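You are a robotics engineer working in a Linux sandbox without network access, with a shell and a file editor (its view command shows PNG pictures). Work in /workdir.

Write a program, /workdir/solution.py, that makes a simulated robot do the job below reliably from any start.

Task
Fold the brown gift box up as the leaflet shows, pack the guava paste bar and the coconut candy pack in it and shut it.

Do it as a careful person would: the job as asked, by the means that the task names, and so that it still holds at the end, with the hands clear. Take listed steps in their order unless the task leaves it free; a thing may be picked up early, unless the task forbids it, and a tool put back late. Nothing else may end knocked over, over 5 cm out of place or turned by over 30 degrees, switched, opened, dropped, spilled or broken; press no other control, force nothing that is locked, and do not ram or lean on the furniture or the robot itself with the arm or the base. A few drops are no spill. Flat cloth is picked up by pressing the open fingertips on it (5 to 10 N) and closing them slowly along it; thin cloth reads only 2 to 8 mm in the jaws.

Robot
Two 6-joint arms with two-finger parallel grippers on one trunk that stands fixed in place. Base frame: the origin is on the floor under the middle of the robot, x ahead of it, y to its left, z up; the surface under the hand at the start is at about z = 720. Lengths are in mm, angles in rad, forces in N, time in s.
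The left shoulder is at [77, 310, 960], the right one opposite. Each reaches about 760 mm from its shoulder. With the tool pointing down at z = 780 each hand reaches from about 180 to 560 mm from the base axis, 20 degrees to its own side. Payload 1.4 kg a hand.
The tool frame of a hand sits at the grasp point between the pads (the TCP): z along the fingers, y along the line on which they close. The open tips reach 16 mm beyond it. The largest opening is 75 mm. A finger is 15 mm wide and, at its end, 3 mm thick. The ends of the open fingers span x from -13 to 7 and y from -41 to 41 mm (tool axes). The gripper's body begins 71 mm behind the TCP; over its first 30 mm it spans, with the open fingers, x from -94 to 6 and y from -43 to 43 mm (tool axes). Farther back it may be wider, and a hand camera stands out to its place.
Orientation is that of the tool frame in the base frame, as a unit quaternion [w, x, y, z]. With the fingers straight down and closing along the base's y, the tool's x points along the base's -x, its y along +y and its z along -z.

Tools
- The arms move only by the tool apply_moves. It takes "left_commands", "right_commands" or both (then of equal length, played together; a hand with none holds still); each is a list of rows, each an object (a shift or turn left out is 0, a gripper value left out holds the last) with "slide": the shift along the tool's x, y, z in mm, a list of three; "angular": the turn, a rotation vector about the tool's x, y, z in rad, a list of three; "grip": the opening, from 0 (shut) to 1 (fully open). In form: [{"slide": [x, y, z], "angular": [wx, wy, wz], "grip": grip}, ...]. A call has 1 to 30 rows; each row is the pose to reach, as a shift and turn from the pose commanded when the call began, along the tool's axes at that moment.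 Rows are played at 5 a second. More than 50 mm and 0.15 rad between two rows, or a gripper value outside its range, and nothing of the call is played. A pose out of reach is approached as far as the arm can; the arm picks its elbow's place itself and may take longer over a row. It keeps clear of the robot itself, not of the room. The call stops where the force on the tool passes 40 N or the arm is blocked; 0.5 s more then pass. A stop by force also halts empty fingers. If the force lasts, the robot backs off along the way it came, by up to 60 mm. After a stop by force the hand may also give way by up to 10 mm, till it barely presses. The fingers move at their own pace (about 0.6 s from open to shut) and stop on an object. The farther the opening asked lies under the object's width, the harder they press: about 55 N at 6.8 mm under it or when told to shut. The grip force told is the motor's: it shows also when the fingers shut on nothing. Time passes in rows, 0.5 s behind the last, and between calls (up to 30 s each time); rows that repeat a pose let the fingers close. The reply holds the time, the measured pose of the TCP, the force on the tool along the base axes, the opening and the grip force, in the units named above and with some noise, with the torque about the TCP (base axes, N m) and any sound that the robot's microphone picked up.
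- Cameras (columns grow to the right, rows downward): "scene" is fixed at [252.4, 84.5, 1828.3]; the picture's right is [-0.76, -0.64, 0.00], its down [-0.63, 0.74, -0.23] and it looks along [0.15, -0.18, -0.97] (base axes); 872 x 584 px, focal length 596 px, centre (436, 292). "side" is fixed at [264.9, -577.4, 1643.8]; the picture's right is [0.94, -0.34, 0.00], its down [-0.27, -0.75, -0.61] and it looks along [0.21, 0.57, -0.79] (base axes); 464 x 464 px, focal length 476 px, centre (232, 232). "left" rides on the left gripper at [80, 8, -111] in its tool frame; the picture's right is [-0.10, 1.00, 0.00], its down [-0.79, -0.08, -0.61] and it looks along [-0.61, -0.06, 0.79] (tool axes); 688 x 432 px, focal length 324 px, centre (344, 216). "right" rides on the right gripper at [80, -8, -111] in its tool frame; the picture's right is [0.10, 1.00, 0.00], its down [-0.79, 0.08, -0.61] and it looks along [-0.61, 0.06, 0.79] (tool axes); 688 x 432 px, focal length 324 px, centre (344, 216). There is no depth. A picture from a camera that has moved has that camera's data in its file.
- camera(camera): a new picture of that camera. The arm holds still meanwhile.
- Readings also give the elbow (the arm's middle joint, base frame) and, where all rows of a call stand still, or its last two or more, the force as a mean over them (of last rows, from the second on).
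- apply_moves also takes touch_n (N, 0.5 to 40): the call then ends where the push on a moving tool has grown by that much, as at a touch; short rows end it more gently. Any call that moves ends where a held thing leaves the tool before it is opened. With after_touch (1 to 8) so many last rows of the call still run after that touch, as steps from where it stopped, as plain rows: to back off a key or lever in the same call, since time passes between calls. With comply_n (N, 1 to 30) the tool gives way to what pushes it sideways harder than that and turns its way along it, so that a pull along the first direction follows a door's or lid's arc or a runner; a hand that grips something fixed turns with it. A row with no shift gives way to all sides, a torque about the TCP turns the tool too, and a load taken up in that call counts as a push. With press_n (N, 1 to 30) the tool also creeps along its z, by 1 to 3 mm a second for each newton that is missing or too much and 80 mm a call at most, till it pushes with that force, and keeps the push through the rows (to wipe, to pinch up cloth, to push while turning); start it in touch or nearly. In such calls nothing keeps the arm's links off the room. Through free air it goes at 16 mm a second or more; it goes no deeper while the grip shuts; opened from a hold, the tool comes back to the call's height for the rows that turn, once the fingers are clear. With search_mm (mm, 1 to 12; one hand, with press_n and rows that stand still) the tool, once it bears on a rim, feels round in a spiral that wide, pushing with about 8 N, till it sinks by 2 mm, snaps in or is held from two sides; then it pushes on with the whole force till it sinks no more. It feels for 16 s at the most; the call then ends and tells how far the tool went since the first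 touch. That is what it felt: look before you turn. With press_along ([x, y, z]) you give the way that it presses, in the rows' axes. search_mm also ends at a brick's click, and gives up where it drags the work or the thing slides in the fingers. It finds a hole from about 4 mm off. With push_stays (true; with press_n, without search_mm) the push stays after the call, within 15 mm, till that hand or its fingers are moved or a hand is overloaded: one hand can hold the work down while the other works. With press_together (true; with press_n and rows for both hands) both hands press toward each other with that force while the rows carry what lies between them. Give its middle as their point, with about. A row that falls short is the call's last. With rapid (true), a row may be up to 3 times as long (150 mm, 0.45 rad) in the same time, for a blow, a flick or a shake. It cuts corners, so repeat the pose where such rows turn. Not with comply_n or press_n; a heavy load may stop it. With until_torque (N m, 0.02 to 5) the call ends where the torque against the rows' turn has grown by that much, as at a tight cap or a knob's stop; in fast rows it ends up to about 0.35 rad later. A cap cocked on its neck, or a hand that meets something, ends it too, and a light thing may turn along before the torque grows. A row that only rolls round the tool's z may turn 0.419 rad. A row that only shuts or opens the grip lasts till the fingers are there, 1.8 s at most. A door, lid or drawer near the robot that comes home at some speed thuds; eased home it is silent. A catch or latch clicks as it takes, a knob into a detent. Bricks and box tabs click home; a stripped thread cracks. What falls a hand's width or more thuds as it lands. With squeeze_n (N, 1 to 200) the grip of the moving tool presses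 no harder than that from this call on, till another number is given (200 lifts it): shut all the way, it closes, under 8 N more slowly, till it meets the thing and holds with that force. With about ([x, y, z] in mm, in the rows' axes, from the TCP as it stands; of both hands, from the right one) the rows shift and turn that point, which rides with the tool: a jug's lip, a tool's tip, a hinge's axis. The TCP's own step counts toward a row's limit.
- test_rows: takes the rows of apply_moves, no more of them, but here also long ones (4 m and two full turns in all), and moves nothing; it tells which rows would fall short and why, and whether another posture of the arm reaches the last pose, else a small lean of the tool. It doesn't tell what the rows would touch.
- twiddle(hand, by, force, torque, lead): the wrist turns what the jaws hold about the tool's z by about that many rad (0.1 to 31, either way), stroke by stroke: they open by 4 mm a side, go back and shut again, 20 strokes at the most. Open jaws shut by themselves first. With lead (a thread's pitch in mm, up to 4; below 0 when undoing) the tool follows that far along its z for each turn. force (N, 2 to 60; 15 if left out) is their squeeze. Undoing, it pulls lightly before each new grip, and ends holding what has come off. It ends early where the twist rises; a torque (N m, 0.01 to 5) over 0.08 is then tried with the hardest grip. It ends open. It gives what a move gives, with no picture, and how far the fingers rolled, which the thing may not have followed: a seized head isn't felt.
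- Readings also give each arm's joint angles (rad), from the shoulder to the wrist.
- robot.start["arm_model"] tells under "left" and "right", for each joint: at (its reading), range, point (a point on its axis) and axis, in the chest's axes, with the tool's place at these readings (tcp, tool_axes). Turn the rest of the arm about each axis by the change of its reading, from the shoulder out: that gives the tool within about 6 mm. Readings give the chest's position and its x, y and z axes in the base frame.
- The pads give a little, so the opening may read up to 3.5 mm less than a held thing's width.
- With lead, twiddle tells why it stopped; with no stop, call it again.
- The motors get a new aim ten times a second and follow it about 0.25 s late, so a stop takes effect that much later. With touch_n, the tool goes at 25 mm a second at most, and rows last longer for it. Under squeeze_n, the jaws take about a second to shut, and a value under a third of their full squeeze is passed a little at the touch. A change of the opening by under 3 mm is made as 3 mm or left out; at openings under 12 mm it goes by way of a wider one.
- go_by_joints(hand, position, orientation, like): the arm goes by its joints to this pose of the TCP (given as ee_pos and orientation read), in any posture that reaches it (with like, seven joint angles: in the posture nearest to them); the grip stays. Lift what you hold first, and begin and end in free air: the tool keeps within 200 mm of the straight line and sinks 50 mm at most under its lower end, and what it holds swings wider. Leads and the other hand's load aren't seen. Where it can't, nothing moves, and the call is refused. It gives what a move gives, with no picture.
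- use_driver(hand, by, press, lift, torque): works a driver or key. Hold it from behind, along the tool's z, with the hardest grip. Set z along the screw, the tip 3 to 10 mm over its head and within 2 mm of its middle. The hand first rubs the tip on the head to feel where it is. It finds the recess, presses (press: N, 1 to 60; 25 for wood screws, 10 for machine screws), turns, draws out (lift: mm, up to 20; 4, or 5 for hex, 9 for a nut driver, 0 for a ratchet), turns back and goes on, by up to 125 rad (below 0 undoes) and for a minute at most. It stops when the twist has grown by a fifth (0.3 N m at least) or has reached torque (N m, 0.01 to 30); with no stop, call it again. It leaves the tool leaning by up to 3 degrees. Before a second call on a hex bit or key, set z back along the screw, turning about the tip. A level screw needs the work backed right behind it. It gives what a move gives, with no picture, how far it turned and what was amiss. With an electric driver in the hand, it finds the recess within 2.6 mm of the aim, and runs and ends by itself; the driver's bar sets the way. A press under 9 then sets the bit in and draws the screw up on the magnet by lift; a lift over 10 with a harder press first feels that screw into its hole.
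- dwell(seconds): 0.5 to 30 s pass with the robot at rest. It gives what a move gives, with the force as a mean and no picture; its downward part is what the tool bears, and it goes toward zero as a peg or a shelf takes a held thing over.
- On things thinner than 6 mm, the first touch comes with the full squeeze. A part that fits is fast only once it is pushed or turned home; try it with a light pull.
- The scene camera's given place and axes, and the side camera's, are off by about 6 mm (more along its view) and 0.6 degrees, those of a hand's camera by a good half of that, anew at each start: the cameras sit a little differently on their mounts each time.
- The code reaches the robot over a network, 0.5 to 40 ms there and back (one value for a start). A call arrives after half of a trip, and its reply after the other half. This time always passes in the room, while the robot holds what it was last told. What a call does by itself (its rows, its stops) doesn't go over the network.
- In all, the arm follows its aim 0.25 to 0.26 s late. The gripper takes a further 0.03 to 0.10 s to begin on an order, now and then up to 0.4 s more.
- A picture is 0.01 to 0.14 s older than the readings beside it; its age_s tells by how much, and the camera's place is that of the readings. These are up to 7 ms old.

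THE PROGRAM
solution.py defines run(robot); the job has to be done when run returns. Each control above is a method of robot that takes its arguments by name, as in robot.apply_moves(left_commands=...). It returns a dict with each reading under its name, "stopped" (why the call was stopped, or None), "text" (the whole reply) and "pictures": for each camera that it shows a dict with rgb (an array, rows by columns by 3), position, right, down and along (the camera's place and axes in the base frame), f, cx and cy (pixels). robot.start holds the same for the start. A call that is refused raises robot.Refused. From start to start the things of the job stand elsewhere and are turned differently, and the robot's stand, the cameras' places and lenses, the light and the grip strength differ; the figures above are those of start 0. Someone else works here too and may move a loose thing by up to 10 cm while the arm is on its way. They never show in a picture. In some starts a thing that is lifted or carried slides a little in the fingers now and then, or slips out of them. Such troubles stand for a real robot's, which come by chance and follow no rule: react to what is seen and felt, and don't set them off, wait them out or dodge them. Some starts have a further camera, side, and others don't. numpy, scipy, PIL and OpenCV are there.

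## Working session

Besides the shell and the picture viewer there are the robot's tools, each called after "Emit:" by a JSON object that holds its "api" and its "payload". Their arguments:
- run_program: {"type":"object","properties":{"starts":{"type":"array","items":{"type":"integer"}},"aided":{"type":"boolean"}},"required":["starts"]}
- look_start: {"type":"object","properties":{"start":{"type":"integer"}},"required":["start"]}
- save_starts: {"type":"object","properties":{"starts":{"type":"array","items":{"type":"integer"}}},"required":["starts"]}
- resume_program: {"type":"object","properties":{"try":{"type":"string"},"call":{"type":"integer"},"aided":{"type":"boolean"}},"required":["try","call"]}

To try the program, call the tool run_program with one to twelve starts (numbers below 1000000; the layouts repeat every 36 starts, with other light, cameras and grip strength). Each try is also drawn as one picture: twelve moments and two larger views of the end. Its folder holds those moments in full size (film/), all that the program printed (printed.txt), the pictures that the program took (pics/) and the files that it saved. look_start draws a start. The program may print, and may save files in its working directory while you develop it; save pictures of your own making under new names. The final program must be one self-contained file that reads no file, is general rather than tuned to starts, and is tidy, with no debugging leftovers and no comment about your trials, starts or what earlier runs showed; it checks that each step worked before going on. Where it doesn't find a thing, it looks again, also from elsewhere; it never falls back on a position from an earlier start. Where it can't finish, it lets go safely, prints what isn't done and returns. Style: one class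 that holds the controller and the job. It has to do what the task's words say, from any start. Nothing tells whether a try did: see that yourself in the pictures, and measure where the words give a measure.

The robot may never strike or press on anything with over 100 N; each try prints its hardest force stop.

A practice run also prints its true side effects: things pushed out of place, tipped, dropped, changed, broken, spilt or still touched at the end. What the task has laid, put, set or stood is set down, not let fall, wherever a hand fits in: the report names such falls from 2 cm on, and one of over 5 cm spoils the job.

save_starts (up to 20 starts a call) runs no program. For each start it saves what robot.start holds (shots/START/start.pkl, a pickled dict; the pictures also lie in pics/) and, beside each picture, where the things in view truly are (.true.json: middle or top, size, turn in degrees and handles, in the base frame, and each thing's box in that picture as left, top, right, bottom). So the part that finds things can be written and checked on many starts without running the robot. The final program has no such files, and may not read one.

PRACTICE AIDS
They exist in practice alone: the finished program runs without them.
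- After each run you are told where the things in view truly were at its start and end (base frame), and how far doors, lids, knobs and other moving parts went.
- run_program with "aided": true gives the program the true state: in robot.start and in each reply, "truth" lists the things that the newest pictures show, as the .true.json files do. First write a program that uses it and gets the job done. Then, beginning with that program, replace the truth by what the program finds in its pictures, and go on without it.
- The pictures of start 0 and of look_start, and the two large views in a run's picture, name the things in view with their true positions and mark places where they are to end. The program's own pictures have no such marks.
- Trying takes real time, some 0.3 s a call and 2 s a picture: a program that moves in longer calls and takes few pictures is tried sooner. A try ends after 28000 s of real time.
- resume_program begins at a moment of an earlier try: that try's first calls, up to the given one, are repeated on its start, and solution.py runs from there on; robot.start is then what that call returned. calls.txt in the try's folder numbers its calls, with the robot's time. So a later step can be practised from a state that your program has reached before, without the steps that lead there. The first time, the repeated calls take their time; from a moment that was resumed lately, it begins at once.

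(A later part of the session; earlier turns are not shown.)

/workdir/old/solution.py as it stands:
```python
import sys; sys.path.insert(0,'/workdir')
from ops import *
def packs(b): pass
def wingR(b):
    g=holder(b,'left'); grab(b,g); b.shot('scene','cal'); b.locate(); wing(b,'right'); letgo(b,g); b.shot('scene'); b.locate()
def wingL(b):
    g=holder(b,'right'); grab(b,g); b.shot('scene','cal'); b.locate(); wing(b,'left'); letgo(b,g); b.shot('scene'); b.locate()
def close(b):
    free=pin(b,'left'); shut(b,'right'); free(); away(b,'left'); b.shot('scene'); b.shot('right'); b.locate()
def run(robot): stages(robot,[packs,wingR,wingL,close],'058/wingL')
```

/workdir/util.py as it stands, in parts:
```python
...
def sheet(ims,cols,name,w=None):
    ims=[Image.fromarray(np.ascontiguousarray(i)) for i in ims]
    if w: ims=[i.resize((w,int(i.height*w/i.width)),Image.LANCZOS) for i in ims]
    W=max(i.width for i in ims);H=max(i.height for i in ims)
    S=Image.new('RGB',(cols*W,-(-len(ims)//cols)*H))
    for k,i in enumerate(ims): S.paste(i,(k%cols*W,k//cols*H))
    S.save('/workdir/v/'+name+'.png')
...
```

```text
truly, parts that move: brown gift box left back ear turns from 90 (shut) to 0 (open) degrees: 0 at the start, -72.7 to 149.2 on the way, 89.5 at the end; brown gift box left lid wing turns from 90 (shut) to 0 (open) degrees: 0 at the start, 0 to 166.5 on the way, 95.9 at the end; brown gift box left inner wall turns from 90 (shut) to 0 (open) degrees: -0 at the start, -0 to 110.1 on the way, 84.8 at the end; brown gift box left wall top turns from 90 (shut) to 0 (open) degrees: -0 at the start, -0 to 99.1 on the way, 94.5 at the end; brown gift box left outer wall turns from 90 (shut) to 0 (open) degrees: -0 at the start, -0.3 to 90.4 on the way, 89.6 at the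 end; brown gift box lid turns from 90 (shut) to 0 (open) degrees: -0 at the start, -50.6 to 91.5 on the way, 91.4 at the end; brown gift box back wall turns from 90 (shut) to 0 (open) degrees: -0 at the start, -0.1 to 159.5 on the way, 90.8 at the end; brown gift box left front ear turns from 90 (shut) to 0 (open) degrees: -0 at the start, -0 to 150.8 on the way, 89.4 at the end
The box is folded, packed and shut.

start 207: the program ran to its end; ended at 833 s after 568 calls; force stops 0; side effects: none; picture: runs/116_start207/film.png
truly, at the start (base frame, mm): brown gift box middle [358.0, -39.0, 721.0], turned 38.0 degrees; guava paste bar middle [425.0, 424.0, 730.0], turned -109.0 degrees; brown gift box inside top [355.0, -36.0, 723.0], turned 38.0 degrees; coconut candy pack middle [409.0, -345.0, 729.0], turned -13.0 degrees; brown gift box left outer wall middle [263.0, -113.0, 721.0], turned to -0.0 degrees (shut 90.0, open 0.0); brown gift box left front ear middle [324.0, -169.0, 721.0], turned to -0.0 degrees (shut 90.0, open 0.0); brown gift box left wall top middle [236.0, -134.0, 721.0], turned to -0.0 degrees (shut 90.0, open 0.0); brown gift box front wall middle [409.0, -104.0, 721.0], turned to 0.0 degrees (shut 90.0, open 0.0); brown gift box left back ear middle [223.0, -41.0, 721.0], turned to 0.0 degrees (shut 90.0, open 0.0); brown gift box left inner wall middle [209.0, -155.0, 721.0], turned to -0.0 degrees (shut 90.0, open 0.0); brown gift box back wall middle [306.0, 27.0, 721.0], turned to -0.0 degrees (shut 90.0, open 0.0); brown gift box right front ear middle [493.0, -36.0, 721.0], turned to -0.0 degrees (shut 90.0, open 0.0); brown gift box left lid wing middle [178.0, 29.0, 721.0], turned to 0.0 degrees (shut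 90.0, open 0.0); brown gift box right outer wall middle [452.0, 35.0, 721.0], turned to -0.0 degrees (shut 90.0, open 0.0); brown gift box lid middle [256.0, 91.0, 721.0], turned to -0.0 degrees (shut 90.0, open 0.0); brown gift box right back ear middle [392.0, 92.0, 721.0], turned to 0.0 degrees (shut 90.0, open 0.0)
truly, at the end (base frame, mm): brown gift box middle [432.0, -3.0, 721.0], turned -91.0 degrees; guava paste bar middle [432.0, -5.0, 733.0], turned 89.0 degrees; brown gift box inside top [436.0, -3.0, 723.0], turned -91.0 degrees; coconut candy pack middle [436.0, -4.0, 752.0], turned 89.0 degrees; brown gift box right wall top middle [430.0, -88.0, 784.0], turned to 94.6 degrees (shut 90.0, open 0.0); brown gift box left wall top middle [433.0, 82.0, 784.0], turned to 94.8 degrees (shut 90.0, open 0.0); brown gift box right outer wall middle [430.0, -91.0, 753.0], turned to 89.6 degrees (shut 90.0, open 0.0); brown gift box right front ear middle [401.0, -87.0, 752.0], turned to 89.4 degrees (shut 90.0, open 0.0); brown gift box left front ear middle [404.0, 83.0, 752.0], turned to 89.4 degrees (shut 90.0, open 0.0); brown gift box left outer wall middle [433.0, 86.0, 753.0], turned to 89.6 degrees (shut 90.0, open 0.0); brown gift box right inner wall middle [430.0, -84.0, 753.0], turned to 84.7 degrees (shut 90.0, open 0.0); brown gift box right lid wing middle [432.0, -76.0, 759.0], turned to 98.1 degrees (shut 90.0, open 0.0); brown gift box right back ear middle [458.0, -88.0, 751.0], turned to 89.5 degrees (shut 90.0, open 0.0); brown gift box left inner wall middle [433.0, 79.0, 753.0], turned to 84.5 degrees (shut 90.0, open 0.0); brown gift box left lid wing middle [434.0, 71.0, 759.0], turned to 97.2 degrees (shut 90.0, open 0.0); brown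 gift box left back ear middle [461.0, 82.0, 751.0], turned to 89.5 degrees (shut 90.0, open 0.0)
truly, parts that move: brown gift box left outer wall turns from 90 (shut) to 0 (open) degrees: -0 at the start, -0 to 90.4 on the way, 89.6 at the end; brown gift box left front ear turns from 90 (shut) to 0 (open) degrees: -0 at the start, -0.1 to 152.8 on the way, 89.4 at the end; brown gift box left wall top turns from 90 (shut) to 0 (open) degrees: -0 at the start, -0 to 98.5 on the way, 94.8 at the end; brown gift box front wall turns from 90 (shut) to 0 (open) degrees: 0 at the start, 0 to 91.2 on the way, 89.2 at the end; brown gift box left back ear turns from 90 (shut) to 0 (open) degrees: 0 at the start, -72.6 to 148.6 on the way, 89.5 at the end; brown gift box left inner wall turns from 90 (shut) to 0 (open) degrees: -0 at the start, -0 to 110 on the way, 84.5 at the end; brown gift box back wall turns from 90 (shut) to 0 (open) degrees: -0 at the start, -0 to 159.4 on the way, 90.8 at the end; brown gift box right front ear turns from 90 (shut) to 0 (open) degrees: -0 at the start, -0 to 157.8 on the way, 89.4 at the end
The box is folded, packed and shut.

start 208: the program ran to its end; ended at 875 s after 591 calls; force stops 0; side effects: none; picture: runs/116_start208/film.png
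truly, at the start (base frame, mm): brown gift box middle [463.0, 10.0, 721.0], turned 78.0 degrees; guava paste bar middle [444.0, 401.0, 730.0], turned -108.0 degrees; brown gift box inside top [459.0, 11.0, 723.0], turned 78.0 degrees; coconut candy pack middle [532.0, -215.0, 729.0], turned -13.0 degrees; brown gift box right lid wing middle [323.0, 142.0, 721.0], turned to 0.0 degrees (shut 90.0, open 0.0); brown gift box lid middle [302.0, 44.0, 721.0], turned to -0.0 degrees (shut 90.0, open 0.0); brown gift box right back ear middle [406.0, 132.0, 721.0], turned to 0.0 degrees (shut 90.0, open 0.0); brown gift box tuck flap middle [226.0, 60.0, 721.0], turned to -0.0 degrees (shut 90.0, open 0.0); brown gift box back wall middle [382.0, 27.0, 721.0], turned to -0.0 degrees (shut 90.0, open 0.0); brown gift box right outer wall middle [488.0, 128.0, 721.0], turned to -0.0 degrees (shut 90.0, open 0.0); brown gift box right wall top middle [495.0, 162.0, 721.0], turned to -0.0 degrees (shut 90.0, open 0.0); brown gift box left lid wing middle [282.0, -54.0, 721.0], turned to 0.0 degrees (shut 90.0, open 0.0); brown gift box right inner wall middle [502.0, 195.0, 721.0], turned to -0.0 degrees (shut 90.0, open 0.0); brown gift box left back ear middle [361.0, -78.0, 721.0], turned to 0.0 degrees (shut 90.0, open 0.0); brown gift box right front ear middle [565.0, 99.0, 721.0], turned to -0.0 degrees (shut 90.0, open 0.0); brown gift box left inner wall middle [425.0, -175.0, 721.0], turned to -0.0 degrees (shut 90.0, open 0.0)
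truly, at the end (base frame, mm): brown gift box middle [424.0, 2.0, 721.0], turned -91.0 degrees; guava paste bar middle [425.0, 4.0, 733.0], turned 89.0 degrees; brown gift box inside top [428.0, 2.0, 723.0], turned -91.0 degrees; coconut candy pack middle [425.0, 1.0, 752.0], turned 90.0 degrees; brown gift box left wall top middle [425.0, 87.0, 784.0], turned to 94.8 degrees (shut 90.0, open 0.0); brown gift box right wall top middle [423.0, -83.0, 784.0], turned to 94.7 degrees (shut 90.0, open 0.0); brown gift box left front ear middle [396.0, 87.0, 752.0], turned to 89.4 degrees (shut 90.0, open 0.0); brown gift box left outer wall middle [425.0, 90.0, 753.0], turned to 89.6 degrees (shut 90.0, open 0.0); brown gift box right outer wall middle [422.0, -87.0, 753.0], turned to 89.6 degrees (shut 90.0, open 0.0); brown gift box right front ear middle [393.0, -83.0, 752.0], turned to 89.5 degrees (shut 90.0, open 0.0); brown gift box left inner wall middle [425.0, 83.0, 753.0], turned to 84.5 degrees (shut 90.0, open 0.0); brown gift box left lid wing middle [426.0, 77.0, 759.0], turned to 95.4 degrees (shut 90.0, open 0.0); brown gift box left back ear middle [453.0, 87.0, 751.0], turned to 89.5 degrees (shut 90.0, open 0.0); brown gift box right inner wall middle [423.0, -80.0, 753.0], turned to 84.7 degrees (shut 90.0, open 0.0); brown gift box right lid wing middle [424.0, -72.0, 759.0], turned to 97.6 degrees (shut 90.0, open 0.0); brown gift box right back ear middle [451.0, -84.0, 751.0], turned to 89.5 degrees (shut 90.0, open 0.0)
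truly, parts that move: brown gift box right lid wing turns from 90 (shut) to 0 (open) degrees: 0 at the start, -2.1 to 168.2 on the way, 97.6 at the end; brown gift box lid turns from 90 (shut) to 0 (open) degrees: -0 at the start, -53 to 91.5 on the way, 91.4 at the end; brown gift box right back ear turns from 90 (shut) to 0 (open) degrees: 0 at the start, -72.2 to 144.3 on the way, 89.5 at the end; brown gift box tuck flap turns from 90 (shut) to 0 (open) degrees: -0 at the start, -0 to 115.6 on the way, 88.1 at the end; brown gift box back wall turns from 90 (shut) to 0 (open) degrees: -0 at the start, -0 to 159.3 on the way, 90.8 at the end; brown gift box right outer wall turns from 90 (shut) to 0 (open) degrees: -0 at the start, -0 to 90.4 on the way, 89.6 at the end; brown gift box right wall top turns from 90 (shut) to 0 (open) degrees: -0 at the start, -0 to 99.5 on the way, 94.7 at the end; brown gift box left lid wing turns from 90 (shut) to 0 (open) degrees: 0 at the start, -0.5 to 164.8 on the way, 95.4 at the end
The box is folded, packed and shut.

start 209: the program ran to its end; ended at 882 s after 593 calls; force stops 0; side effects: none; picture: runs/116_start209/film.png
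truly, at the start (base frame, mm): brown gift box middle [357.0, -162.0, 721.0], turned -92.0 degrees; guava paste bar middle [321.0, 199.0, 730.0], turned 20.0 degrees; brown gift box inside top [361.0, -162.0, 723.0], turned -92.0 degrees; coconut candy pack middle [339.0, -466.0, 729.0], turned -54.0 degrees; brown gift box left front ear middle [280.0, -51.0, 721.0], turned to -0.0 degrees (shut 90.0, open 0.0); brown gift box left wall top middle [363.0, -7.0, 721.0], turned to -0.0 degrees (shut 90.0, open 0.0); brown gift box left inner wall middle [365.0, 27.0, 721.0], turned to -0.0 degrees (shut 90.0, open 0.0); brown gift box left outer wall middle [362.0, -42.0, 721.0], turned to -0.0 degrees (shut 90.0, open 0.0); brown gift box right front ear middle [272.0, -266.0, 721.0], turned to -0.0 degrees (shut 90.0, open 0.0); brown gift box front wall middle [275.0, -159.0, 721.0], turned to 0.0 degrees (shut 90.0, open 0.0); brown gift box right outer wall middle [353.0, -282.0, 721.0], turned to -0.0 degrees (shut 90.0, open 0.0); brown gift box left back ear middle [443.0, -57.0, 721.0], turned to 0.0 degrees (shut 90.0, open 0.0); brown gift box right wall top middle [351.0, -316.0, 721.0], turned to -0.0 degrees (shut 90.0, open 0.0); brown gift box right inner wall middle [350.0, -350.0, 721.0], turned to -0.0 degrees (shut 90.0, open 0.0); brown gift box right back ear middle [435.0, -272.0, 721.0], turned to 0.0 degrees (shut 90.0, open 0.0); brown gift box back wall middle [440.0, -165.0, 721.0], turned to -0.0 degrees (shut 90.0, open 0.0)
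truly, at the end (base frame, mm): brown gift box middle [427.0, -8.0, 721.0], turned -95.0 degrees; brown gift box inside top [431.0, -8.0, 723.0], turned -95.0 degrees; coconut candy pack middle [427.0, -11.0, 752.0], turned 85.0 degrees; brown gift box right wall top middle [421.0, -93.0, 784.0], turned to 94.5 degrees (shut 90.0, open 0.0); brown gift box right outer wall middle [420.0, -96.0, 753.0], turned to 89.6 degrees (shut 90.0, open 0.0); brown gift box left wall top middle [434.0, 77.0, 784.0], turned to 94.7 degrees (shut 90.0, open 0.0); brown gift box right front ear middle [391.0, -90.0, 752.0], turned to 89.4 degrees (shut 90.0, open 0.0); brown gift box right inner wall middle [421.0, -89.0, 753.0], turned to 84.8 degrees (shut 90.0, open 0.0); brown gift box right back ear middle [449.0, -95.0, 751.0], turned to 89.5 degrees (shut 90.0, open 0.0); brown gift box right lid wing middle [423.0, -82.0, 759.0], turned to 97.3 degrees (shut 90.0, open 0.0); brown gift box left front ear middle [405.0, 79.0, 752.0], turned to 89.4 degrees (shut 90.0, open 0.0); brown gift box left outer wall middle [434.0, 80.0, 753.0], turned to 89.6 degrees (shut 90.0, open 0.0); brown gift box left inner wall middle [434.0, 73.0, 753.0], turned to 84.6 degrees (shut 90.0, open 0.0); brown gift box left lid wing middle [435.0, 66.0, 759.0], turned to 96.9 degrees (shut 90.0, open 0.0); brown gift box left back ear middle [462.0, 75.0, 751.0], turned to 89.5 degrees (shut 90.0, open 0.0); brown gift box lid middle [428.0, -8.0, 782.0], turned to 91.5 degrees (shut 90.0, open 0.0)
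truly, parts that move: brown gift box left front ear turns from 90 (shut) to 0 (open) degrees: -0 at the start, -0 to 157.2 on the way, 89.4 at the end; brown gift box left wall top turns from 90 (shut) to 0 (open) degrees: -0 at the start, -0 to 99.4 on the way, 94.7 at the end; brown gift box left inner wall turns from 90 (shut) to 0 (open) degrees: -0 at the start, -0 to 109.5 on the way, 84.6 at the end; brown gift box left outer wall turns from 90 (shut) to 0 (open) degrees: -0 at the start, -0 to 90.4 on the way, 89.6 at the end; brown gift box right front ear turns from 90 (shut) to 0 (open) degrees: -0 at the start, -0 to 152 on the way, 89.4 at the end; brown gift box front wall turns from 90 (shut) to 0 (open) degrees: 0 at the start, 0 to 91.2 on the way, 89.2 at the end; brown gift box right outer wall turns from 90 (shut) to 0 (open) degrees: -0 at the start, -0 to 90.4 on the way, 89.6 at the end; brown gift box left back ear turns from 90 (shut) to 0 (open) degrees: 0 at the start, -73.2 to 138.8 on the way, 89.5 at the end
Trying again to pack the guava paste bar: the guava paste bar does not lie within reach.
The box is folded, packed and shut.

start 210: the program ran to its end; ended at 850 s after 571 calls; force stops 0; side effects: none; picture: runs/116_start210/film.png
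truly, at the start (base frame, mm): brown gift box middle [365.0, -94.0, 721.0], turned -67.0 degrees; guava paste bar middle [328.0, 270.0, 730.0], turned -51.0 degrees; brown gift box inside top [369.0, -92.0, 723.0], turned -67.0 degrees; coconut candy pack middle [525.0, -447.0, 729.0], turned 151.0 degrees; brown gift box left inner wall middle [291.0, 80.0, 721.0], turned to -0.0 degrees (shut 90.0, open 0.0); brown gift box left wall top middle [304.0, 49.0, 721.0], turned to -0.0 degrees (shut 90.0, open 0.0); brown gift box left outer wall middle [318.0, 17.0, 721.0], turned to -0.0 degrees (shut 90.0, open 0.0); brown gift box left front ear middle [248.0, -27.0, 721.0], turned to -0.0 degrees (shut 90.0, open 0.0); brown gift box left back ear middle [398.0, 37.0, 721.0], turned to 0.0 degrees (shut 90.0, open 0.0); brown gift box front wall middle [289.0, -126.0, 721.0], turned to 0.0 degrees (shut 90.0, open 0.0); brown gift box left lid wing middle [477.0, 63.0, 721.0], turned to 0.0 degrees (shut 90.0, open 0.0); brown gift box back wall middle [442.0, -61.0, 721.0], turned to -0.0 degrees (shut 90.0, open 0.0); brown gift box lid middle [516.0, -29.0, 721.0], turned to -0.0 degrees (shut 90.0, open 0.0); brown gift box right front ear middle [333.0, -225.0, 721.0], turned to -0.0 degrees (shut 90.0, open 0.0); brown gift box right outer wall middle [412.0, -204.0, 721.0], turned to -0.0 degrees (shut 90.0, open 0.0); brown gift box right back ear middle [482.0, -160.0, 721.0], turned to 0.0 degrees (shut 90.0, open 0.0)
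truly, at the end (base frame, mm): brown gift box middle [431.0, 7.0, 721.0], turned -88.0 degrees; guava paste bar middle [432.0, 9.0, 733.0], turned -88.0 degrees; brown gift box inside top [435.0, 7.0, 723.0], turned -88.0 degrees; brown gift box left wall top middle [429.0, 92.0, 784.0], turned to 94.7 degrees (shut 90.0, open 0.0); brown gift box right wall top middle [434.0, -78.0, 784.0], turned to 94.6 degrees (shut 90.0, open 0.0); brown gift box right front ear middle [404.0, -79.0, 752.0], turned to 89.4 degrees (shut 90.0, open 0.0); brown gift box right outer wall middle [434.0, -81.0, 753.0], turned to 89.6 degrees (shut 90.0, open 0.0); brown gift box left outer wall middle [428.0, 95.0, 753.0], turned to 89.6 degrees (shut 90.0, open 0.0); brown gift box left front ear middle [399.0, 91.0, 752.0], turned to 89.4 degrees (shut 90.0, open 0.0); brown gift box right inner wall middle [434.0, -74.0, 753.0], turned to 84.7 degrees (shut 90.0, open 0.0); brown gift box left inner wall middle [429.0, 88.0, 753.0], turned to 84.6 degrees (shut 90.0, open 0.0); brown gift box left lid wing middle [430.0, 82.0, 759.0], turned to 95.2 degrees (shut 90.0, open 0.0); brown gift box right lid wing middle [435.0, -67.0, 759.0], turned to 98.4 degrees (shut 90.0, open 0.0); brown gift box left back ear middle [457.0, 93.0, 751.0], turned to 89.5 degrees (shut 90.0, open 0.0); brown gift box right back ear middle [462.0, -77.0, 751.0], turned to 89.5 degrees (shut 90.0, open 0.0); brown gift box lid middle [431.0, 7.0, 782.0], turned to 91.4 degrees (shut 90.0, open 0.0)
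truly, parts that move: brown gift box left inner wall turns from 90 (shut) to 0 (open) degrees: -0 at the start, -0 to 109.6 on the way, 84.6 at the end; brown gift box left wall top turns from 90 (shut) to 0 (open) degrees: -0 at the start, -0 to 98.3 on the way, 94.7 at the end; brown gift box left outer wall turns from 90 (shut) to 0 (open) degrees: -0 at the start, -0 to 90.4 on the way, 89.6 at the end; brown gift box left front ear turns from 90 (shut) to 0 (open) degrees: -0 at the start, -0 to 151 on the way, 89.4 at the end; brown gift box left back ear turns from 90 (shut) to 0 (open) degrees: 0 at the start, -74.9 to 152.1 on the way, 89.5 at the end; brown gift box front wall turns from 90 (shut) to 0 (open) degrees: 0 at the start, 0 to 91.2 on the way, 89.2 at the end; brown gift box left lid wing turns from 90 (shut) to 0 (open) degrees: 0 at the start, -0.9 to 164.6 on the way, 95.2 at the end; brown gift box back wall turns from 90 (shut) to 0 (open) degrees: -0 at the start, -0 to 160.2 on the way, 91.2 at the end
The box is folded, packed and shut.

start 211: the program ran to its end; ended at 876 s after 587 calls; force stops 0; side effects: none; picture: runs/116_start211/film.png
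truly, at the start (base frame, mm): brown gift box middle [432.0, -43.0, 721.0], turned -100.0 degrees; guava paste bar middle [550.0, 283.0, 730.0], turned -66.0 degrees; brown gift box inside top [436.0, -44.0, 723.0], turned -100.0 degrees; coconut candy pack middle [650.0, -350.0, 729.0], turned 155.0 degrees; brown gift box right front ear middle [333.0, -135.0, 721.0], turned to -0.0 degrees (shut 90.0, open 0.0); brown gift box right wall top middle [405.0, -196.0, 721.0], turned to -0.0 degrees (shut 90.0, open 0.0); brown gift box right outer wall middle [411.0, -162.0, 721.0], turned to -0.0 degrees (shut 90.0, open 0.0); brown gift box right inner wall middle [400.0, -229.0, 721.0], turned to -0.0 degrees (shut 90.0, open 0.0); brown gift box right back ear middle [494.0, -163.0, 721.0], turned to 0.0 degrees (shut 90.0, open 0.0); brown gift box front wall middle [350.0, -29.0, 721.0], turned to 0.0 degrees (shut 90.0, open 0.0); brown gift box back wall middle [514.0, -58.0, 721.0], turned to -0.0 degrees (shut 90.0, open 0.0); brown gift box right lid wing middle [577.0, -170.0, 721.0], turned to 0.0 degrees (shut 90.0, open 0.0); brown gift box left front ear middle [370.0, 76.0, 721.0], turned to -0.0 degrees (shut 90.0, open 0.0); brown gift box lid middle [594.0, -72.0, 721.0], turned to -0.0 degrees (shut 90.0, open 0.0); brown gift box left outer wall middle [452.0, 75.0, 721.0], turned to -0.0 degrees (shut 90.0, open 0.0); brown gift box left back ear middle [531.0, 49.0, 721.0], turned to 0.0 degrees (shut 90.0, open 0.0)
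truly, at the end (base frame, mm): brown gift box middle [430.0, -4.0, 721.0], turned -91.0 degrees; guava paste bar middle [435.0, -2.0, 733.0], turned -90.0 degrees; brown gift box inside top [434.0, -4.0, 723.0], turned -91.0 degrees; coconut candy pack middle [432.0, -3.0, 752.0], turned -91.0 degrees; brown gift box right wall top middle [429.0, -89.0, 784.0], turned to 94.6 degrees (shut 90.0, open 0.0); brown gift box left wall top middle [431.0, 81.0, 784.0], turned to 94.8 degrees (shut 90.0, open 0.0); brown gift box right outer wall middle [429.0, -93.0, 753.0], turned to 89.6 degrees (shut 90.0, open 0.0); brown gift box right front ear middle [399.0, -89.0, 752.0], turned to 89.4 degrees (shut 90.0, open 0.0); brown gift box right inner wall middle [429.0, -85.0, 753.0], turned to 84.8 degrees (shut 90.0, open 0.0); brown gift box right lid wing middle [430.0, -79.0, 759.0], turned to 94.9 degrees (shut 90.0, open 0.0); brown gift box left front ear middle [402.0, 82.0, 752.0], turned to 89.4 degrees (shut 90.0, open 0.0); brown gift box left outer wall middle [431.0, 85.0, 753.0], turned to 89.6 degrees (shut 90.0, open 0.0); brown gift box right back ear middle [457.0, -89.0, 751.0], turned to 89.5 degrees (shut 90.0, open 0.0); brown gift box left inner wall middle [431.0, 77.0, 753.0], turned to 84.5 degrees (shut 90.0, open 0.0); brown gift box left lid wing middle [432.0, 71.0, 759.0], turned to 94.3 degrees (shut 90.0, open 0.0); brown gift box left back ear middle [459.0, 81.0, 751.0], turned to 89.5 degrees (shut 90.0, open 0.0)
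truly, parts that move: brown gift box right front ear turns from 90 (shut) to 0 (open) degrees: -0 at the start, -0 to 152.4 on the way, 89.4 at the end; brown gift box right wall top turns from 90 (shut) to 0 (open) degrees: -0 at the start, -0.1 to 99.3 on the way, 94.6 at the end; brown gift box right outer wall turns from 90 (shut) to 0 (open) degrees: -0 at the start, -0.2 to 90.4 on the way, 89.6 at the end; brown gift box right inner wall turns from 90 (shut) to 0 (open) degrees: -0 at the start, -0 to 109.8 on the way, 84.8 at the end; brown gift box right back ear turns from 90 (shut) to 0 (open) degrees: 0 at the start, -73.2 to 146.7 on the way, 89.5 at the end; brown gift box front wall turns from 90 (shut) to 0 (open) degrees: 0 at the start, 0 to 91.2 on the way, 89.2 at the end; brown gift box back wall turns from 90 (shut) to 0 (open) degrees: -0 at the start, -0.1 to 159.6 on the way, 90.9 at the end; brown gift box right lid wing turns from 90 (shut) to 0 (open) degrees: 0 at the start, -1.4 to 166 on the way, 94.9 at the end
The box is folded, packed and shut.

start 212: the program ran to its end; ended at 867 s after 590 calls; force stops 0; side effects: none; picture: runs/116_start212/film.png
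truly, at the start (base frame, mm): brown gift box middle [454.0, -9.0, 721.0], turned -23.0 degrees; guava paste bar middle [423.0, 291.0, 730.0], turned 35.0 degrees; brown gift box inside top [455.0, -5.0, 723.0], turned -23.0 degrees; coconut candy pack middle [525.0, -262.0, 729.0], turned -138.0 degrees; brown gift box left lid wing middle [426.0, 181.0, 721.0], turned to 0.0 degrees (shut 90.0, open 0.0); brown gift box left back ear middle [387.0, 108.0, 721.0], turned to 0.0 degrees (shut 90.0, open 0.0); brown gift box tuck flap middle [549.0, 214.0, 721.0], turned to -0.0 degrees (shut 90.0, open 0.0)
truly, at the end (base frame, mm): brown gift box middle [426.0, -2.0, 722.0], turned -89.0 degrees; guava paste bar middle [429.0, -5.0, 733.0], turned -90.0 degrees; brown gift box inside top [430.0, -2.0, 723.0], turned -89.0 degrees; coconut candy pack middle [425.0, 0.0, 752.0], turned -91.0 degrees; brown gift box left wall top middle [425.0, 83.0, 784.0], turned to 94.8 degrees (shut 90.0, open 0.0); brown gift box right wall top middle [427.0, -88.0, 784.0], turned to 94.6 degrees (shut 90.0, open 0.0); brown gift box left outer wall middle [425.0, 86.0, 753.0], turned to 89.6 degrees (shut 90.0, open 0.0); brown gift box right outer wall middle [427.0, -91.0, 753.0], turned to 89.6 degrees (shut 90.0, open 0.0); brown gift box left front ear middle [396.0, 82.0, 752.0], turned to 89.4 degrees (shut 90.0, open 0.0); brown gift box right front ear middle [398.0, -88.0, 752.0], turned to 89.4 degrees (shut 90.0, open 0.0); brown gift box left inner wall middle [425.0, 79.0, 753.0], turned to 84.5 degrees (shut 90.0, open 0.0); brown gift box right inner wall middle [427.0, -84.0, 753.0], turned to 84.7 degrees (shut 90.0, open 0.0); brown gift box left lid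 wing middle [427.0, 73.0, 759.0], turned to 93.7 degrees (shut 90.0, open 0.0); brown gift box right lid wing middle [428.0, -78.0, 759.0], turned to 94.3 degrees (shut 90.0, open 0.0); brown gift box left back ear middle [453.0, 83.0, 751.0], turned to 89.5 degrees (shut 90.0, open 0.0); brown gift box right back ear middle [455.0, -87.0, 751.0], turned to 89.5 degrees (shut 90.0, open 0.0)
truly, parts that move: brown gift box left lid wing turns from 90 (shut) to 0 (open) degrees: 0 at the start, -1.4 to 164.1 on the way, 93.7 at the end; brown gift box left back ear turns from 90 (shut) to 0 (open) degrees: 0 at the start, -70.2 to 146.4 on the way, 89.5 at the end; brown gift box tuck flap turns from 90 (shut) to 0 (open) degrees: -0 at the start, -0 to 113.8 on the way, 88.1 at the end; brown gift box left outer wall turns from 90 (shut) to 0 (open) degrees: -0 at the start, -0.2 to 90.4 on the way, 89.6 at the end; brown gift box left wall top turns from 90 (shut) to 0 (open) degrees: -0 at the start, -0 to 99.4 on the way, 94.8 at the end; brown gift box left front ear turns from 90 (shut) to 0 (open) degrees: -0 at the start, -0 to 153.9 on the way, 89.4 at the end; brown gift box left inner wall turns from 90 (shut) to 0 (open) degrees: -0 at the start, -0 to 109 on the way, 84.5 at the end; brown gift box front wall turns from 90 (shut) to 0 (open) degrees: 0 at the start, 0 to 91.2 on the way, 89.2 at the end
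The box is folded, packed and shut.

start 213: the program ran to its end; ended at 868 s after 577 calls; force stops 0; side effects: none; picture: runs/116_start213/film.png
truly, at the start (base frame, mm): brown gift box middle [360.0, -46.0, 721.0], turned -75.0 degrees; guava paste bar middle [521.0, 303.0, 730.0], turned 166.0 degrees; brown gift box inside top [364.0, -45.0, 723.0], turned -75.0 degrees; coconut candy pack middle [523.0, -254.0, 729.0], turned -89.0 degrees; brown gift box right inner wall middle [411.0, -228.0, 721.0], turned to -0.0 degrees (shut 90.0, open 0.0); brown gift box right front ear middle [311.0, -172.0, 721.0], turned to -0.0 degrees (shut 90.0, open 0.0); brown gift box right wall top middle [402.0, -195.0, 721.0], turned to -0.0 degrees (shut 90.0, open 0.0); brown gift box left inner wall middle [310.0, 136.0, 721.0], turned to -0.0 degrees (shut 90.0, open 0.0); brown gift box right outer wall middle [392.0, -162.0, 721.0], turned to -0.0 degrees (shut 90.0, open 0.0)
truly, at the end (base frame, mm): brown gift box middle [426.0, 4.0, 721.0], turned -89.0 degrees; guava paste bar middle [429.0, 4.0, 733.0], turned 91.0 degrees; brown gift box inside top [430.0, 4.0, 723.0], turned -89.0 degrees; coconut candy pack middle [428.0, 5.0, 752.0], turned -88.0 degrees; brown gift box left wall top middle [425.0, 89.0, 784.0], turned to 94.6 degrees (shut 90.0, open 0.0); brown gift box right wall top middle [428.0, -81.0, 784.0], turned to 94.6 degrees (shut 90.0, open 0.0); brown gift box left outer wall middle [424.0, 93.0, 753.0], turned to 89.6 degrees (shut 90.0, open 0.0); brown gift box left front ear middle [395.0, 89.0, 752.0], turned to 89.5 degrees (shut 90.0, open 0.0); brown gift box left inner wall middle [425.0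, 85.0, 753.0], turned to 84.7 degrees (shut 90.0, open 0.0); brown gift box left lid wing middle [426.0, 79.0, 759.0], turned to 95.3 degrees (shut 90.0, open 0.0); brown gift box right outer wall middle [428.0, -84.0, 753.0], turned to 89.6 degrees (shut 90.0, open 0.0); brown gift box right front ear middle [399.0, -82.0, 752.0], turned to 89.4 degrees (shut 90.0, open 0.0); brown gift box left back ear middle [453.0, 90.0, 751.0], turned to 89.5 degrees (shut 90.0, open 0.0); brown gift box right inner wall middle [428.0, -77.0, 753.0], turned to 84.7 degrees (shut 90.0, open 0.0); brown gift box right lid wing middle [429.0, -71.0, 759.0], turned to 95.3 degrees (shut 90.0, open 0.0); brown gift box right back ear middle [456.0, -80.0, 751.0], turned to 89.5 degrees (shut 90.0, open 0.0)
truly, parts that move: brown gift box right inner wall turns from 90 (shut) to 0 (open) degrees: -0 at the start, -0 to 109.9 on the way, 84.7 at the end; brown gift box right front ear turns from 90 (shut) to 0 (open) degrees: -0 at the start, -0 to 155.6 on the way, 89.4 at the end; brown gift box right wall top turns from 90 (shut) to 0 (open) degrees: -0 at the start, -0.1 to 99.5 on the way, 94.6 at the end; brown gift box left inner wall turns from 90 (shut) to 0 (open) degrees: -0 at the start, -0 to 109.8 on the way, 84.7 at the end; brown gift box right outer wall turns from 90 (shut) to 0 (open) degrees: -0 at the start, -0 to 90.4 on the way, 89.6 at the end; brown gift box left outer wall turns from 90 (shut) to 0 (open) degrees: -0 at the start, -0 to 90.4 on the way, 89.6 at the end; brown gift box left front ear turns from 90 (shut) to 0 (open) degrees: -0 at the start, -0 to 155.4 on the way, 89.5 at the end; brown gift box left wall top turns from 90 (shut) to 0 (open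) degrees: -0 at the start, -0 to 99.4 on the way, 94.6 at the end
The box is folded, packed and shut.

start 214: the program ran to its end; ended at 892 s after 589 calls; force stops 0; side effects: none; picture: runs/116_start214/film.png
truly, at the start (base frame, mm): brown gift box middle [499.0, -71.0, 721.0], turned 99.0 degrees; guava paste bar middle [328.0, 238.0, 730.0], turned -61.0 degrees; brown gift box inside top [495.0, -71.0, 723.0], turned 99.0 degrees; coconut candy pack middle [406.0, -385.0, 729.0], turned 86.0 degrees; brown gift box right lid wing middle [321.0, 2.0, 721.0], turned to 0.0 degrees (shut 90.0, open 0.0); brown gift box right back ear middle [401.0, 22.0, 721.0], turned to 0.0 degrees (shut 90.0, open 0.0); brown gift box right inner wall middle [469.0, 116.0, 721.0], turned to -0.0 degrees (shut 90.0, open 0.0); brown gift box right wall top middle [474.0, 82.0, 721.0], turned to -0.0 degrees (shut 90.0, open 0.0); brown gift box right outer wall middle [480.0, 48.0, 721.0], turned to -0.0 degrees (shut 90.0, open 0.0); brown gift box left lid wing middle [353.0, -196.0, 721.0], turned to 0.0 degrees (shut 90.0, open 0.0); brown gift box lid middle [337.0, -97.0, 721.0], turned to -0.0 degrees (shut 90.0, open 0.0); brown gift box left back ear middle [436.0, -190.0, 721.0], turned to 0.0 degrees (shut 90.0, open 0.0); brown gift box back wall middle [417.0, -84.0, 721.0], turned to -0.0 degrees (shut 90.0, open 0.0); brown gift box tuck flap middle [260.0, -109.0, 721.0], turned to -0.0 degrees (shut 90.0, open 0.0); brown gift box right front ear middle [562.0, 48.0, 721.0], turned to -0.0 degrees (shut 90.0, open 0.0); brown gift box left outer wall middle [518.0, -189.0, 721.0], turned to -0.0 degrees (shut 90.0, open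 0.0)
truly, at the end (base frame, mm): brown gift box middle [425.0, 3.0, 721.0], turned -90.0 degrees; guava paste bar middle [426.0, 3.0, 733.0], turned -90.0 degrees; brown gift box inside top [429.0, 3.0, 723.0], turned -90.0 degrees; coconut candy pack middle [428.0, 0.0, 752.0], turned -90.0 degrees; brown gift box left wall top middle [425.0, 88.0, 784.0], turned to 94.7 degrees (shut 90.0, open 0.0); brown gift box right wall top middle [425.0, -82.0, 784.0], turned to 94.4 degrees (shut 90.0, open 0.0); brown gift box right outer wall middle [425.0, -86.0, 753.0], turned to 89.6 degrees (shut 90.0, open 0.0); brown gift box left outer wall middle [425.0, 91.0, 753.0], turned to 89.6 degrees (shut 90.0, open 0.0); brown gift box left front ear middle [396.0, 88.0, 752.0], turned to 89.4 degrees (shut 90.0, open 0.0); brown gift box right front ear middle [395.0, -82.0, 752.0], turned to 89.4 degrees (shut 90.0, open 0.0); brown gift box right inner wall middle [425.0, -79.0, 753.0], turned to 84.9 degrees (shut 90.0, open 0.0); brown gift box left inner wall middle [425.0, 84.0, 753.0], turned to 84.6 degrees (shut 90.0, open 0.0); brown gift box left lid wing middle [426.0, 78.0, 759.0], turned to 94.6 degrees (shut 90.0, open 0.0); brown gift box right lid wing middle [426.0, -71.0, 759.0], turned to 97.6 degrees (shut 90.0, open 0.0); brown gift box right back ear middle [453.0, -82.0, 751.0], turned to 89.5 degrees (shut 90.0, open 0.0); brown gift box left back ear middle [453.0, 88.0, 751.0], turned to 89.5 degrees (shut 90.0, open 0.0)
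truly, parts that move: brown gift box right lid wing turns from 90 (shut) to 0 (open) degrees: 0 at the start, 0 to 168.4 on the way, 97.6 at the end; brown gift box right back ear turns from 90 (shut) to 0 (open) degrees: 0 at the start, -73.1 to 145.6 on the way, 89.5 at the end; brown gift box right inner wall turns from 90 (shut) to 0 (open) degrees: -0 at the start, -0 to 109.7 on the way, 84.9 at the end; brown gift box right wall top turns from 90 (shut) to 0 (open) degrees: -0 at the start, -0 to 99.3 on the way, 94.4 at the end; brown gift box right outer wall turns from 90 (shut) to 0 (open) degrees: -0 at the start, -0 to 90.4 on the way, 89.6 at the end; brown gift box left lid wing turns from 90 (shut) to 0 (open) degrees: 0 at the start, -1.9 to 165 on the way, 94.6 at the end; brown gift box lid turns from 90 (shut) to 0 (open) degrees: -0 at the start, -51.1 to 91.5 on the way, 91.4 at the end; brown gift box left back ear turns from 90 (shut) to 0 (open) degrees: 0 at the start, -73.1 to 143.8 on the way, 89.5 at the end
The box is folded, packed and shut.

start 215: the program ran to its end; ended at 864 s after 578 calls; force stops 0; side effects: none; picture: runs/116_start215/film.png
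truly, at the start (base frame, mm): brown gift box middle [529.0, -171.0, 721.0], turned 49.0 degrees; guava paste bar middle [601.0, 213.0, 730.0], turned 62.0 degrees; brown gift box inside top [526.0, -168.0, 723.0], turned 49.0 degrees; coconut candy pack middle [479.0, -393.0, 729.0], turned 9.0 degrees; brown gift box left inner wall middle [406.0, -313.0, 721.0], turned to -0.0 degrees (shut 90.0, open 0.0); brown gift box left wall top middle [428.0, -287.0, 721.0], turned to -0.0 degrees (shut 90.0, open 0.0); brown gift box left outer wall middle [451.0, -261.0, 721.0], turned to -0.0 degrees (shut 90.0, open 0.0); brown gift box left back ear middle [397.0, -198.0, 721.0], turned to 0.0 degrees (shut 90.0, open 0.0); brown gift box left front ear middle [520.0, -305.0, 721.0], turned to -0.0 degrees (shut 90.0, open 0.0); brown gift box left lid wing middle [340.0, -138.0, 721.0], turned to 0.0 degrees (shut 90.0, open 0.0); brown gift box back wall middle [467.0, -116.0, 721.0], turned to -0.0 degrees (shut 90.0, open 0.0); brown gift box front wall middle [592.0, -225.0, 721.0], turned to 0.0 degrees (shut 90.0, open 0.0); brown gift box lid middle [405.0, -63.0, 721.0], turned to -0.0 degrees (shut 90.0, open 0.0); brown gift box tuck flap middle [347.0, -12.0, 721.0], turned to -0.0 degrees (shut 90.0, open 0.0); brown gift box right back ear middle [538.0, -36.0, 721.0], turned to 0.0 degrees (shut 90.0, open 0.0); brown gift box right outer wall middle [608.0, -80.0, 721.0], turned to -0.0 degrees (shut 90.0, open 0.0)
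truly, at the end (base frame, mm): brown gift box middle [434.0, 12.0, 721.0], turned -85.0 degrees; guava paste bar middle [435.0, 13.0, 733.0], turned 95.0 degrees; brown gift box inside top [438.0, 12.0, 723.0], turned -85.0 degrees; coconut candy pack middle [439.0, 10.0, 752.0], turned 95.0 degrees; brown gift box left wall top middle [427.0, 97.0, 784.0], turned to 94.8 degrees (shut 90.0, open 0.0); brown gift box right wall top middle [441.0, -73.0, 784.0], turned to 94.6 degrees (shut 90.0, open 0.0); brown gift box left outer wall middle [427.0, 100.0, 753.0], turned to 89.6 degrees (shut 90.0, open 0.0); brown gift box left front ear middle [398.0, 94.0, 752.0], turned to 89.4 degrees (shut 90.0, open 0.0); brown gift box left inner wall middle [428.0, 93.0, 753.0], turned to 84.5 degrees (shut 90.0, open 0.0); brown gift box left lid wing middle [430.0, 87.0, 759.0], turned to 95.2 degrees (shut 90.0, open 0.0); brown gift box left back ear middle [455.0, 99.0, 751.0], turned to 89.5 degrees (shut 90.0, open 0.0); brown gift box right front ear middle [412.0, -75.0, 752.0], turned to 89.4 degrees (shut 90.0, open 0.0); brown gift box right outer wall middle [441.0, -76.0, 753.0], turned to 89.6 degrees (shut 90.0, open 0.0); brown gift box right inner wall middle [441.0, -69.0, 753.0], turned to 84.7 degrees (shut 90.0, open 0.0); brown gift box right lid wing middle [441.0, -62.0, 759.0], turned to 97.5 degrees (shut 90.0, open 0.0); brown gift box right back ear middle [469.0, -71.0, 751.0], turned to 89.5 degrees (shut 90.0, open 0.0)
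truly, parts that move: brown gift box left inner wall turns from 90 (shut) to 0 (open) degrees: -0 at the start, -0 to 109.5 on the way, 84.5 at the end; brown gift box left wall top turns from 90 (shut) to 0 (open) degrees: -0 at the start, -0 to 99.2 on the way, 94.8 at the end; brown gift box left outer wall turns from 90 (shut) to 0 (open) degrees: -0 at the start, -0 to 90.4 on the way, 89.6 at the end; brown gift box left back ear turns from 90 (shut) to 0 (open) degrees: 0 at the start, -34.3 to 145.8 on the way, 89.5 at the end; brown gift box left front ear turns from 90 (shut) to 0 (open) degrees: -0 at the start, -0 to 152.9 on the way, 89.4 at the end; brown gift box left lid wing turns from 90 (shut) to 0 (open) degrees: 0 at the start, 0 to 170.2 on the way, 95.2 at the end; brown gift box back wall turns from 90 (shut) to 0 (open) degrees: -0 at the start, -0 to 148.6 on the way, 90.7 at the end; brown gift box front wall turns from 90 (shut) to 0 (open) degrees: 0 at the start, 0 to 91.2 on the way, 89.2 at the end
The box is folded, packed and shut.
```

```bash
cd /workdir; cat ends.py; python ends.py 116; ls runs/116_start209 runs/116_start209/film; ls runs/116_start209/pics | tail -30
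```

```text
import sys,glob,numpy as np,cv2,util
from PIL import Image
ims=[]
for d in sorted(glob.glob('runs/%03d_*'%int(sys.argv[1]))):
    a=np.array(Image.open(d+'/film.png').convert('RGB'))[600:,640:]
    f=sorted(glob.glob(d+'/pics/*_left.png'))[-1]; im=np.array(Image.open(f).convert('RGB'))[0:230,0:260]
    f=sorted(glob.glob(d+'/pics/*_right.png'))[-1]; im=np.hstack([im,np.array(Image.open(f).convert('RGB'))[0:230,-260:]])
    im=np.ascontiguousarray(im); cv2.putText(im,d.split('_')[1],(200,220),0,.6,(255,255,0),2); ims.append(im)
util.sheet(ims,3,'a')
runs/116_start209:
calls.txt
film
film.png
pics
printed.txt
solution.py

runs/116_start209/film:
00_0s.png
01_74s.png
02_215s.png
03_330s.png
04_409s.png
05_502s.png
06_638s.png
07_687s.png
08_742s.png
09_787s.png
10_838s.png
11_882s.png
566_scene.json
566_scene.png
567_left.json
567_left.png
569_scene.json
569_scene.png
570_left.json
570_left.png
588_scene.json
588_scene.png
589_left.json
589_left.png
593_scene.json
593_scene.png
594_right.json
594_right.png
596_scene.json
596_scene.png
597_left.json
597_left.png
602_scene.json
602_scene.png
603_right.json
603_right.png
626_scene.json
626_scene.png
627_left.json
627_left.png
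628_right.json
628_right.png
```

View /workdir/v/a.png

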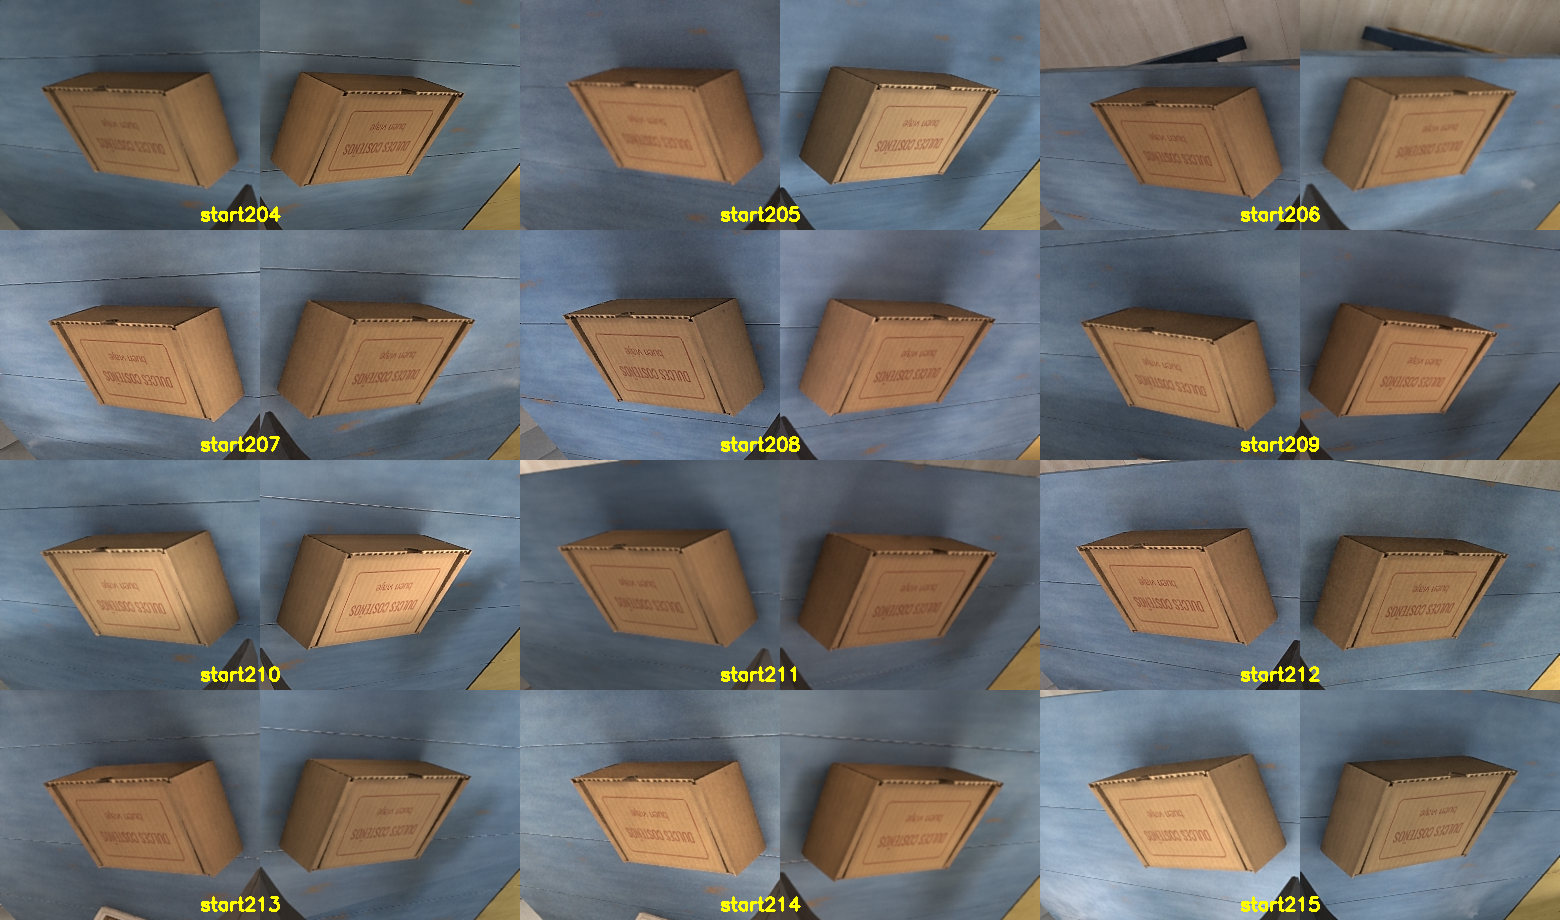

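```bash
cd /workdir; python - <<'EOF'
import glob,numpy as np,cv2,util
from PIL import Image
ims=[]
for s in (206,209,210):
    fs=sorted(glob.glob(f'runs/116_start{s}/film/*.png'))
    for f in fs[7:11]:
        im=np.array(Image.open(f).convert('RGB')); im=cv2.resize(im,(480,int(480*im.shape[0]/im.shape[1])))
        cv2.putText(im,f'{s} '+f.split('/')[-1],(5,20),0,.6,(255,255,0),2); ims.append(im)
util.sheet(ims,4,'a')
EOF
cmp solution.py runs/116_start215/solution.py && echo same
```

```text
same
```

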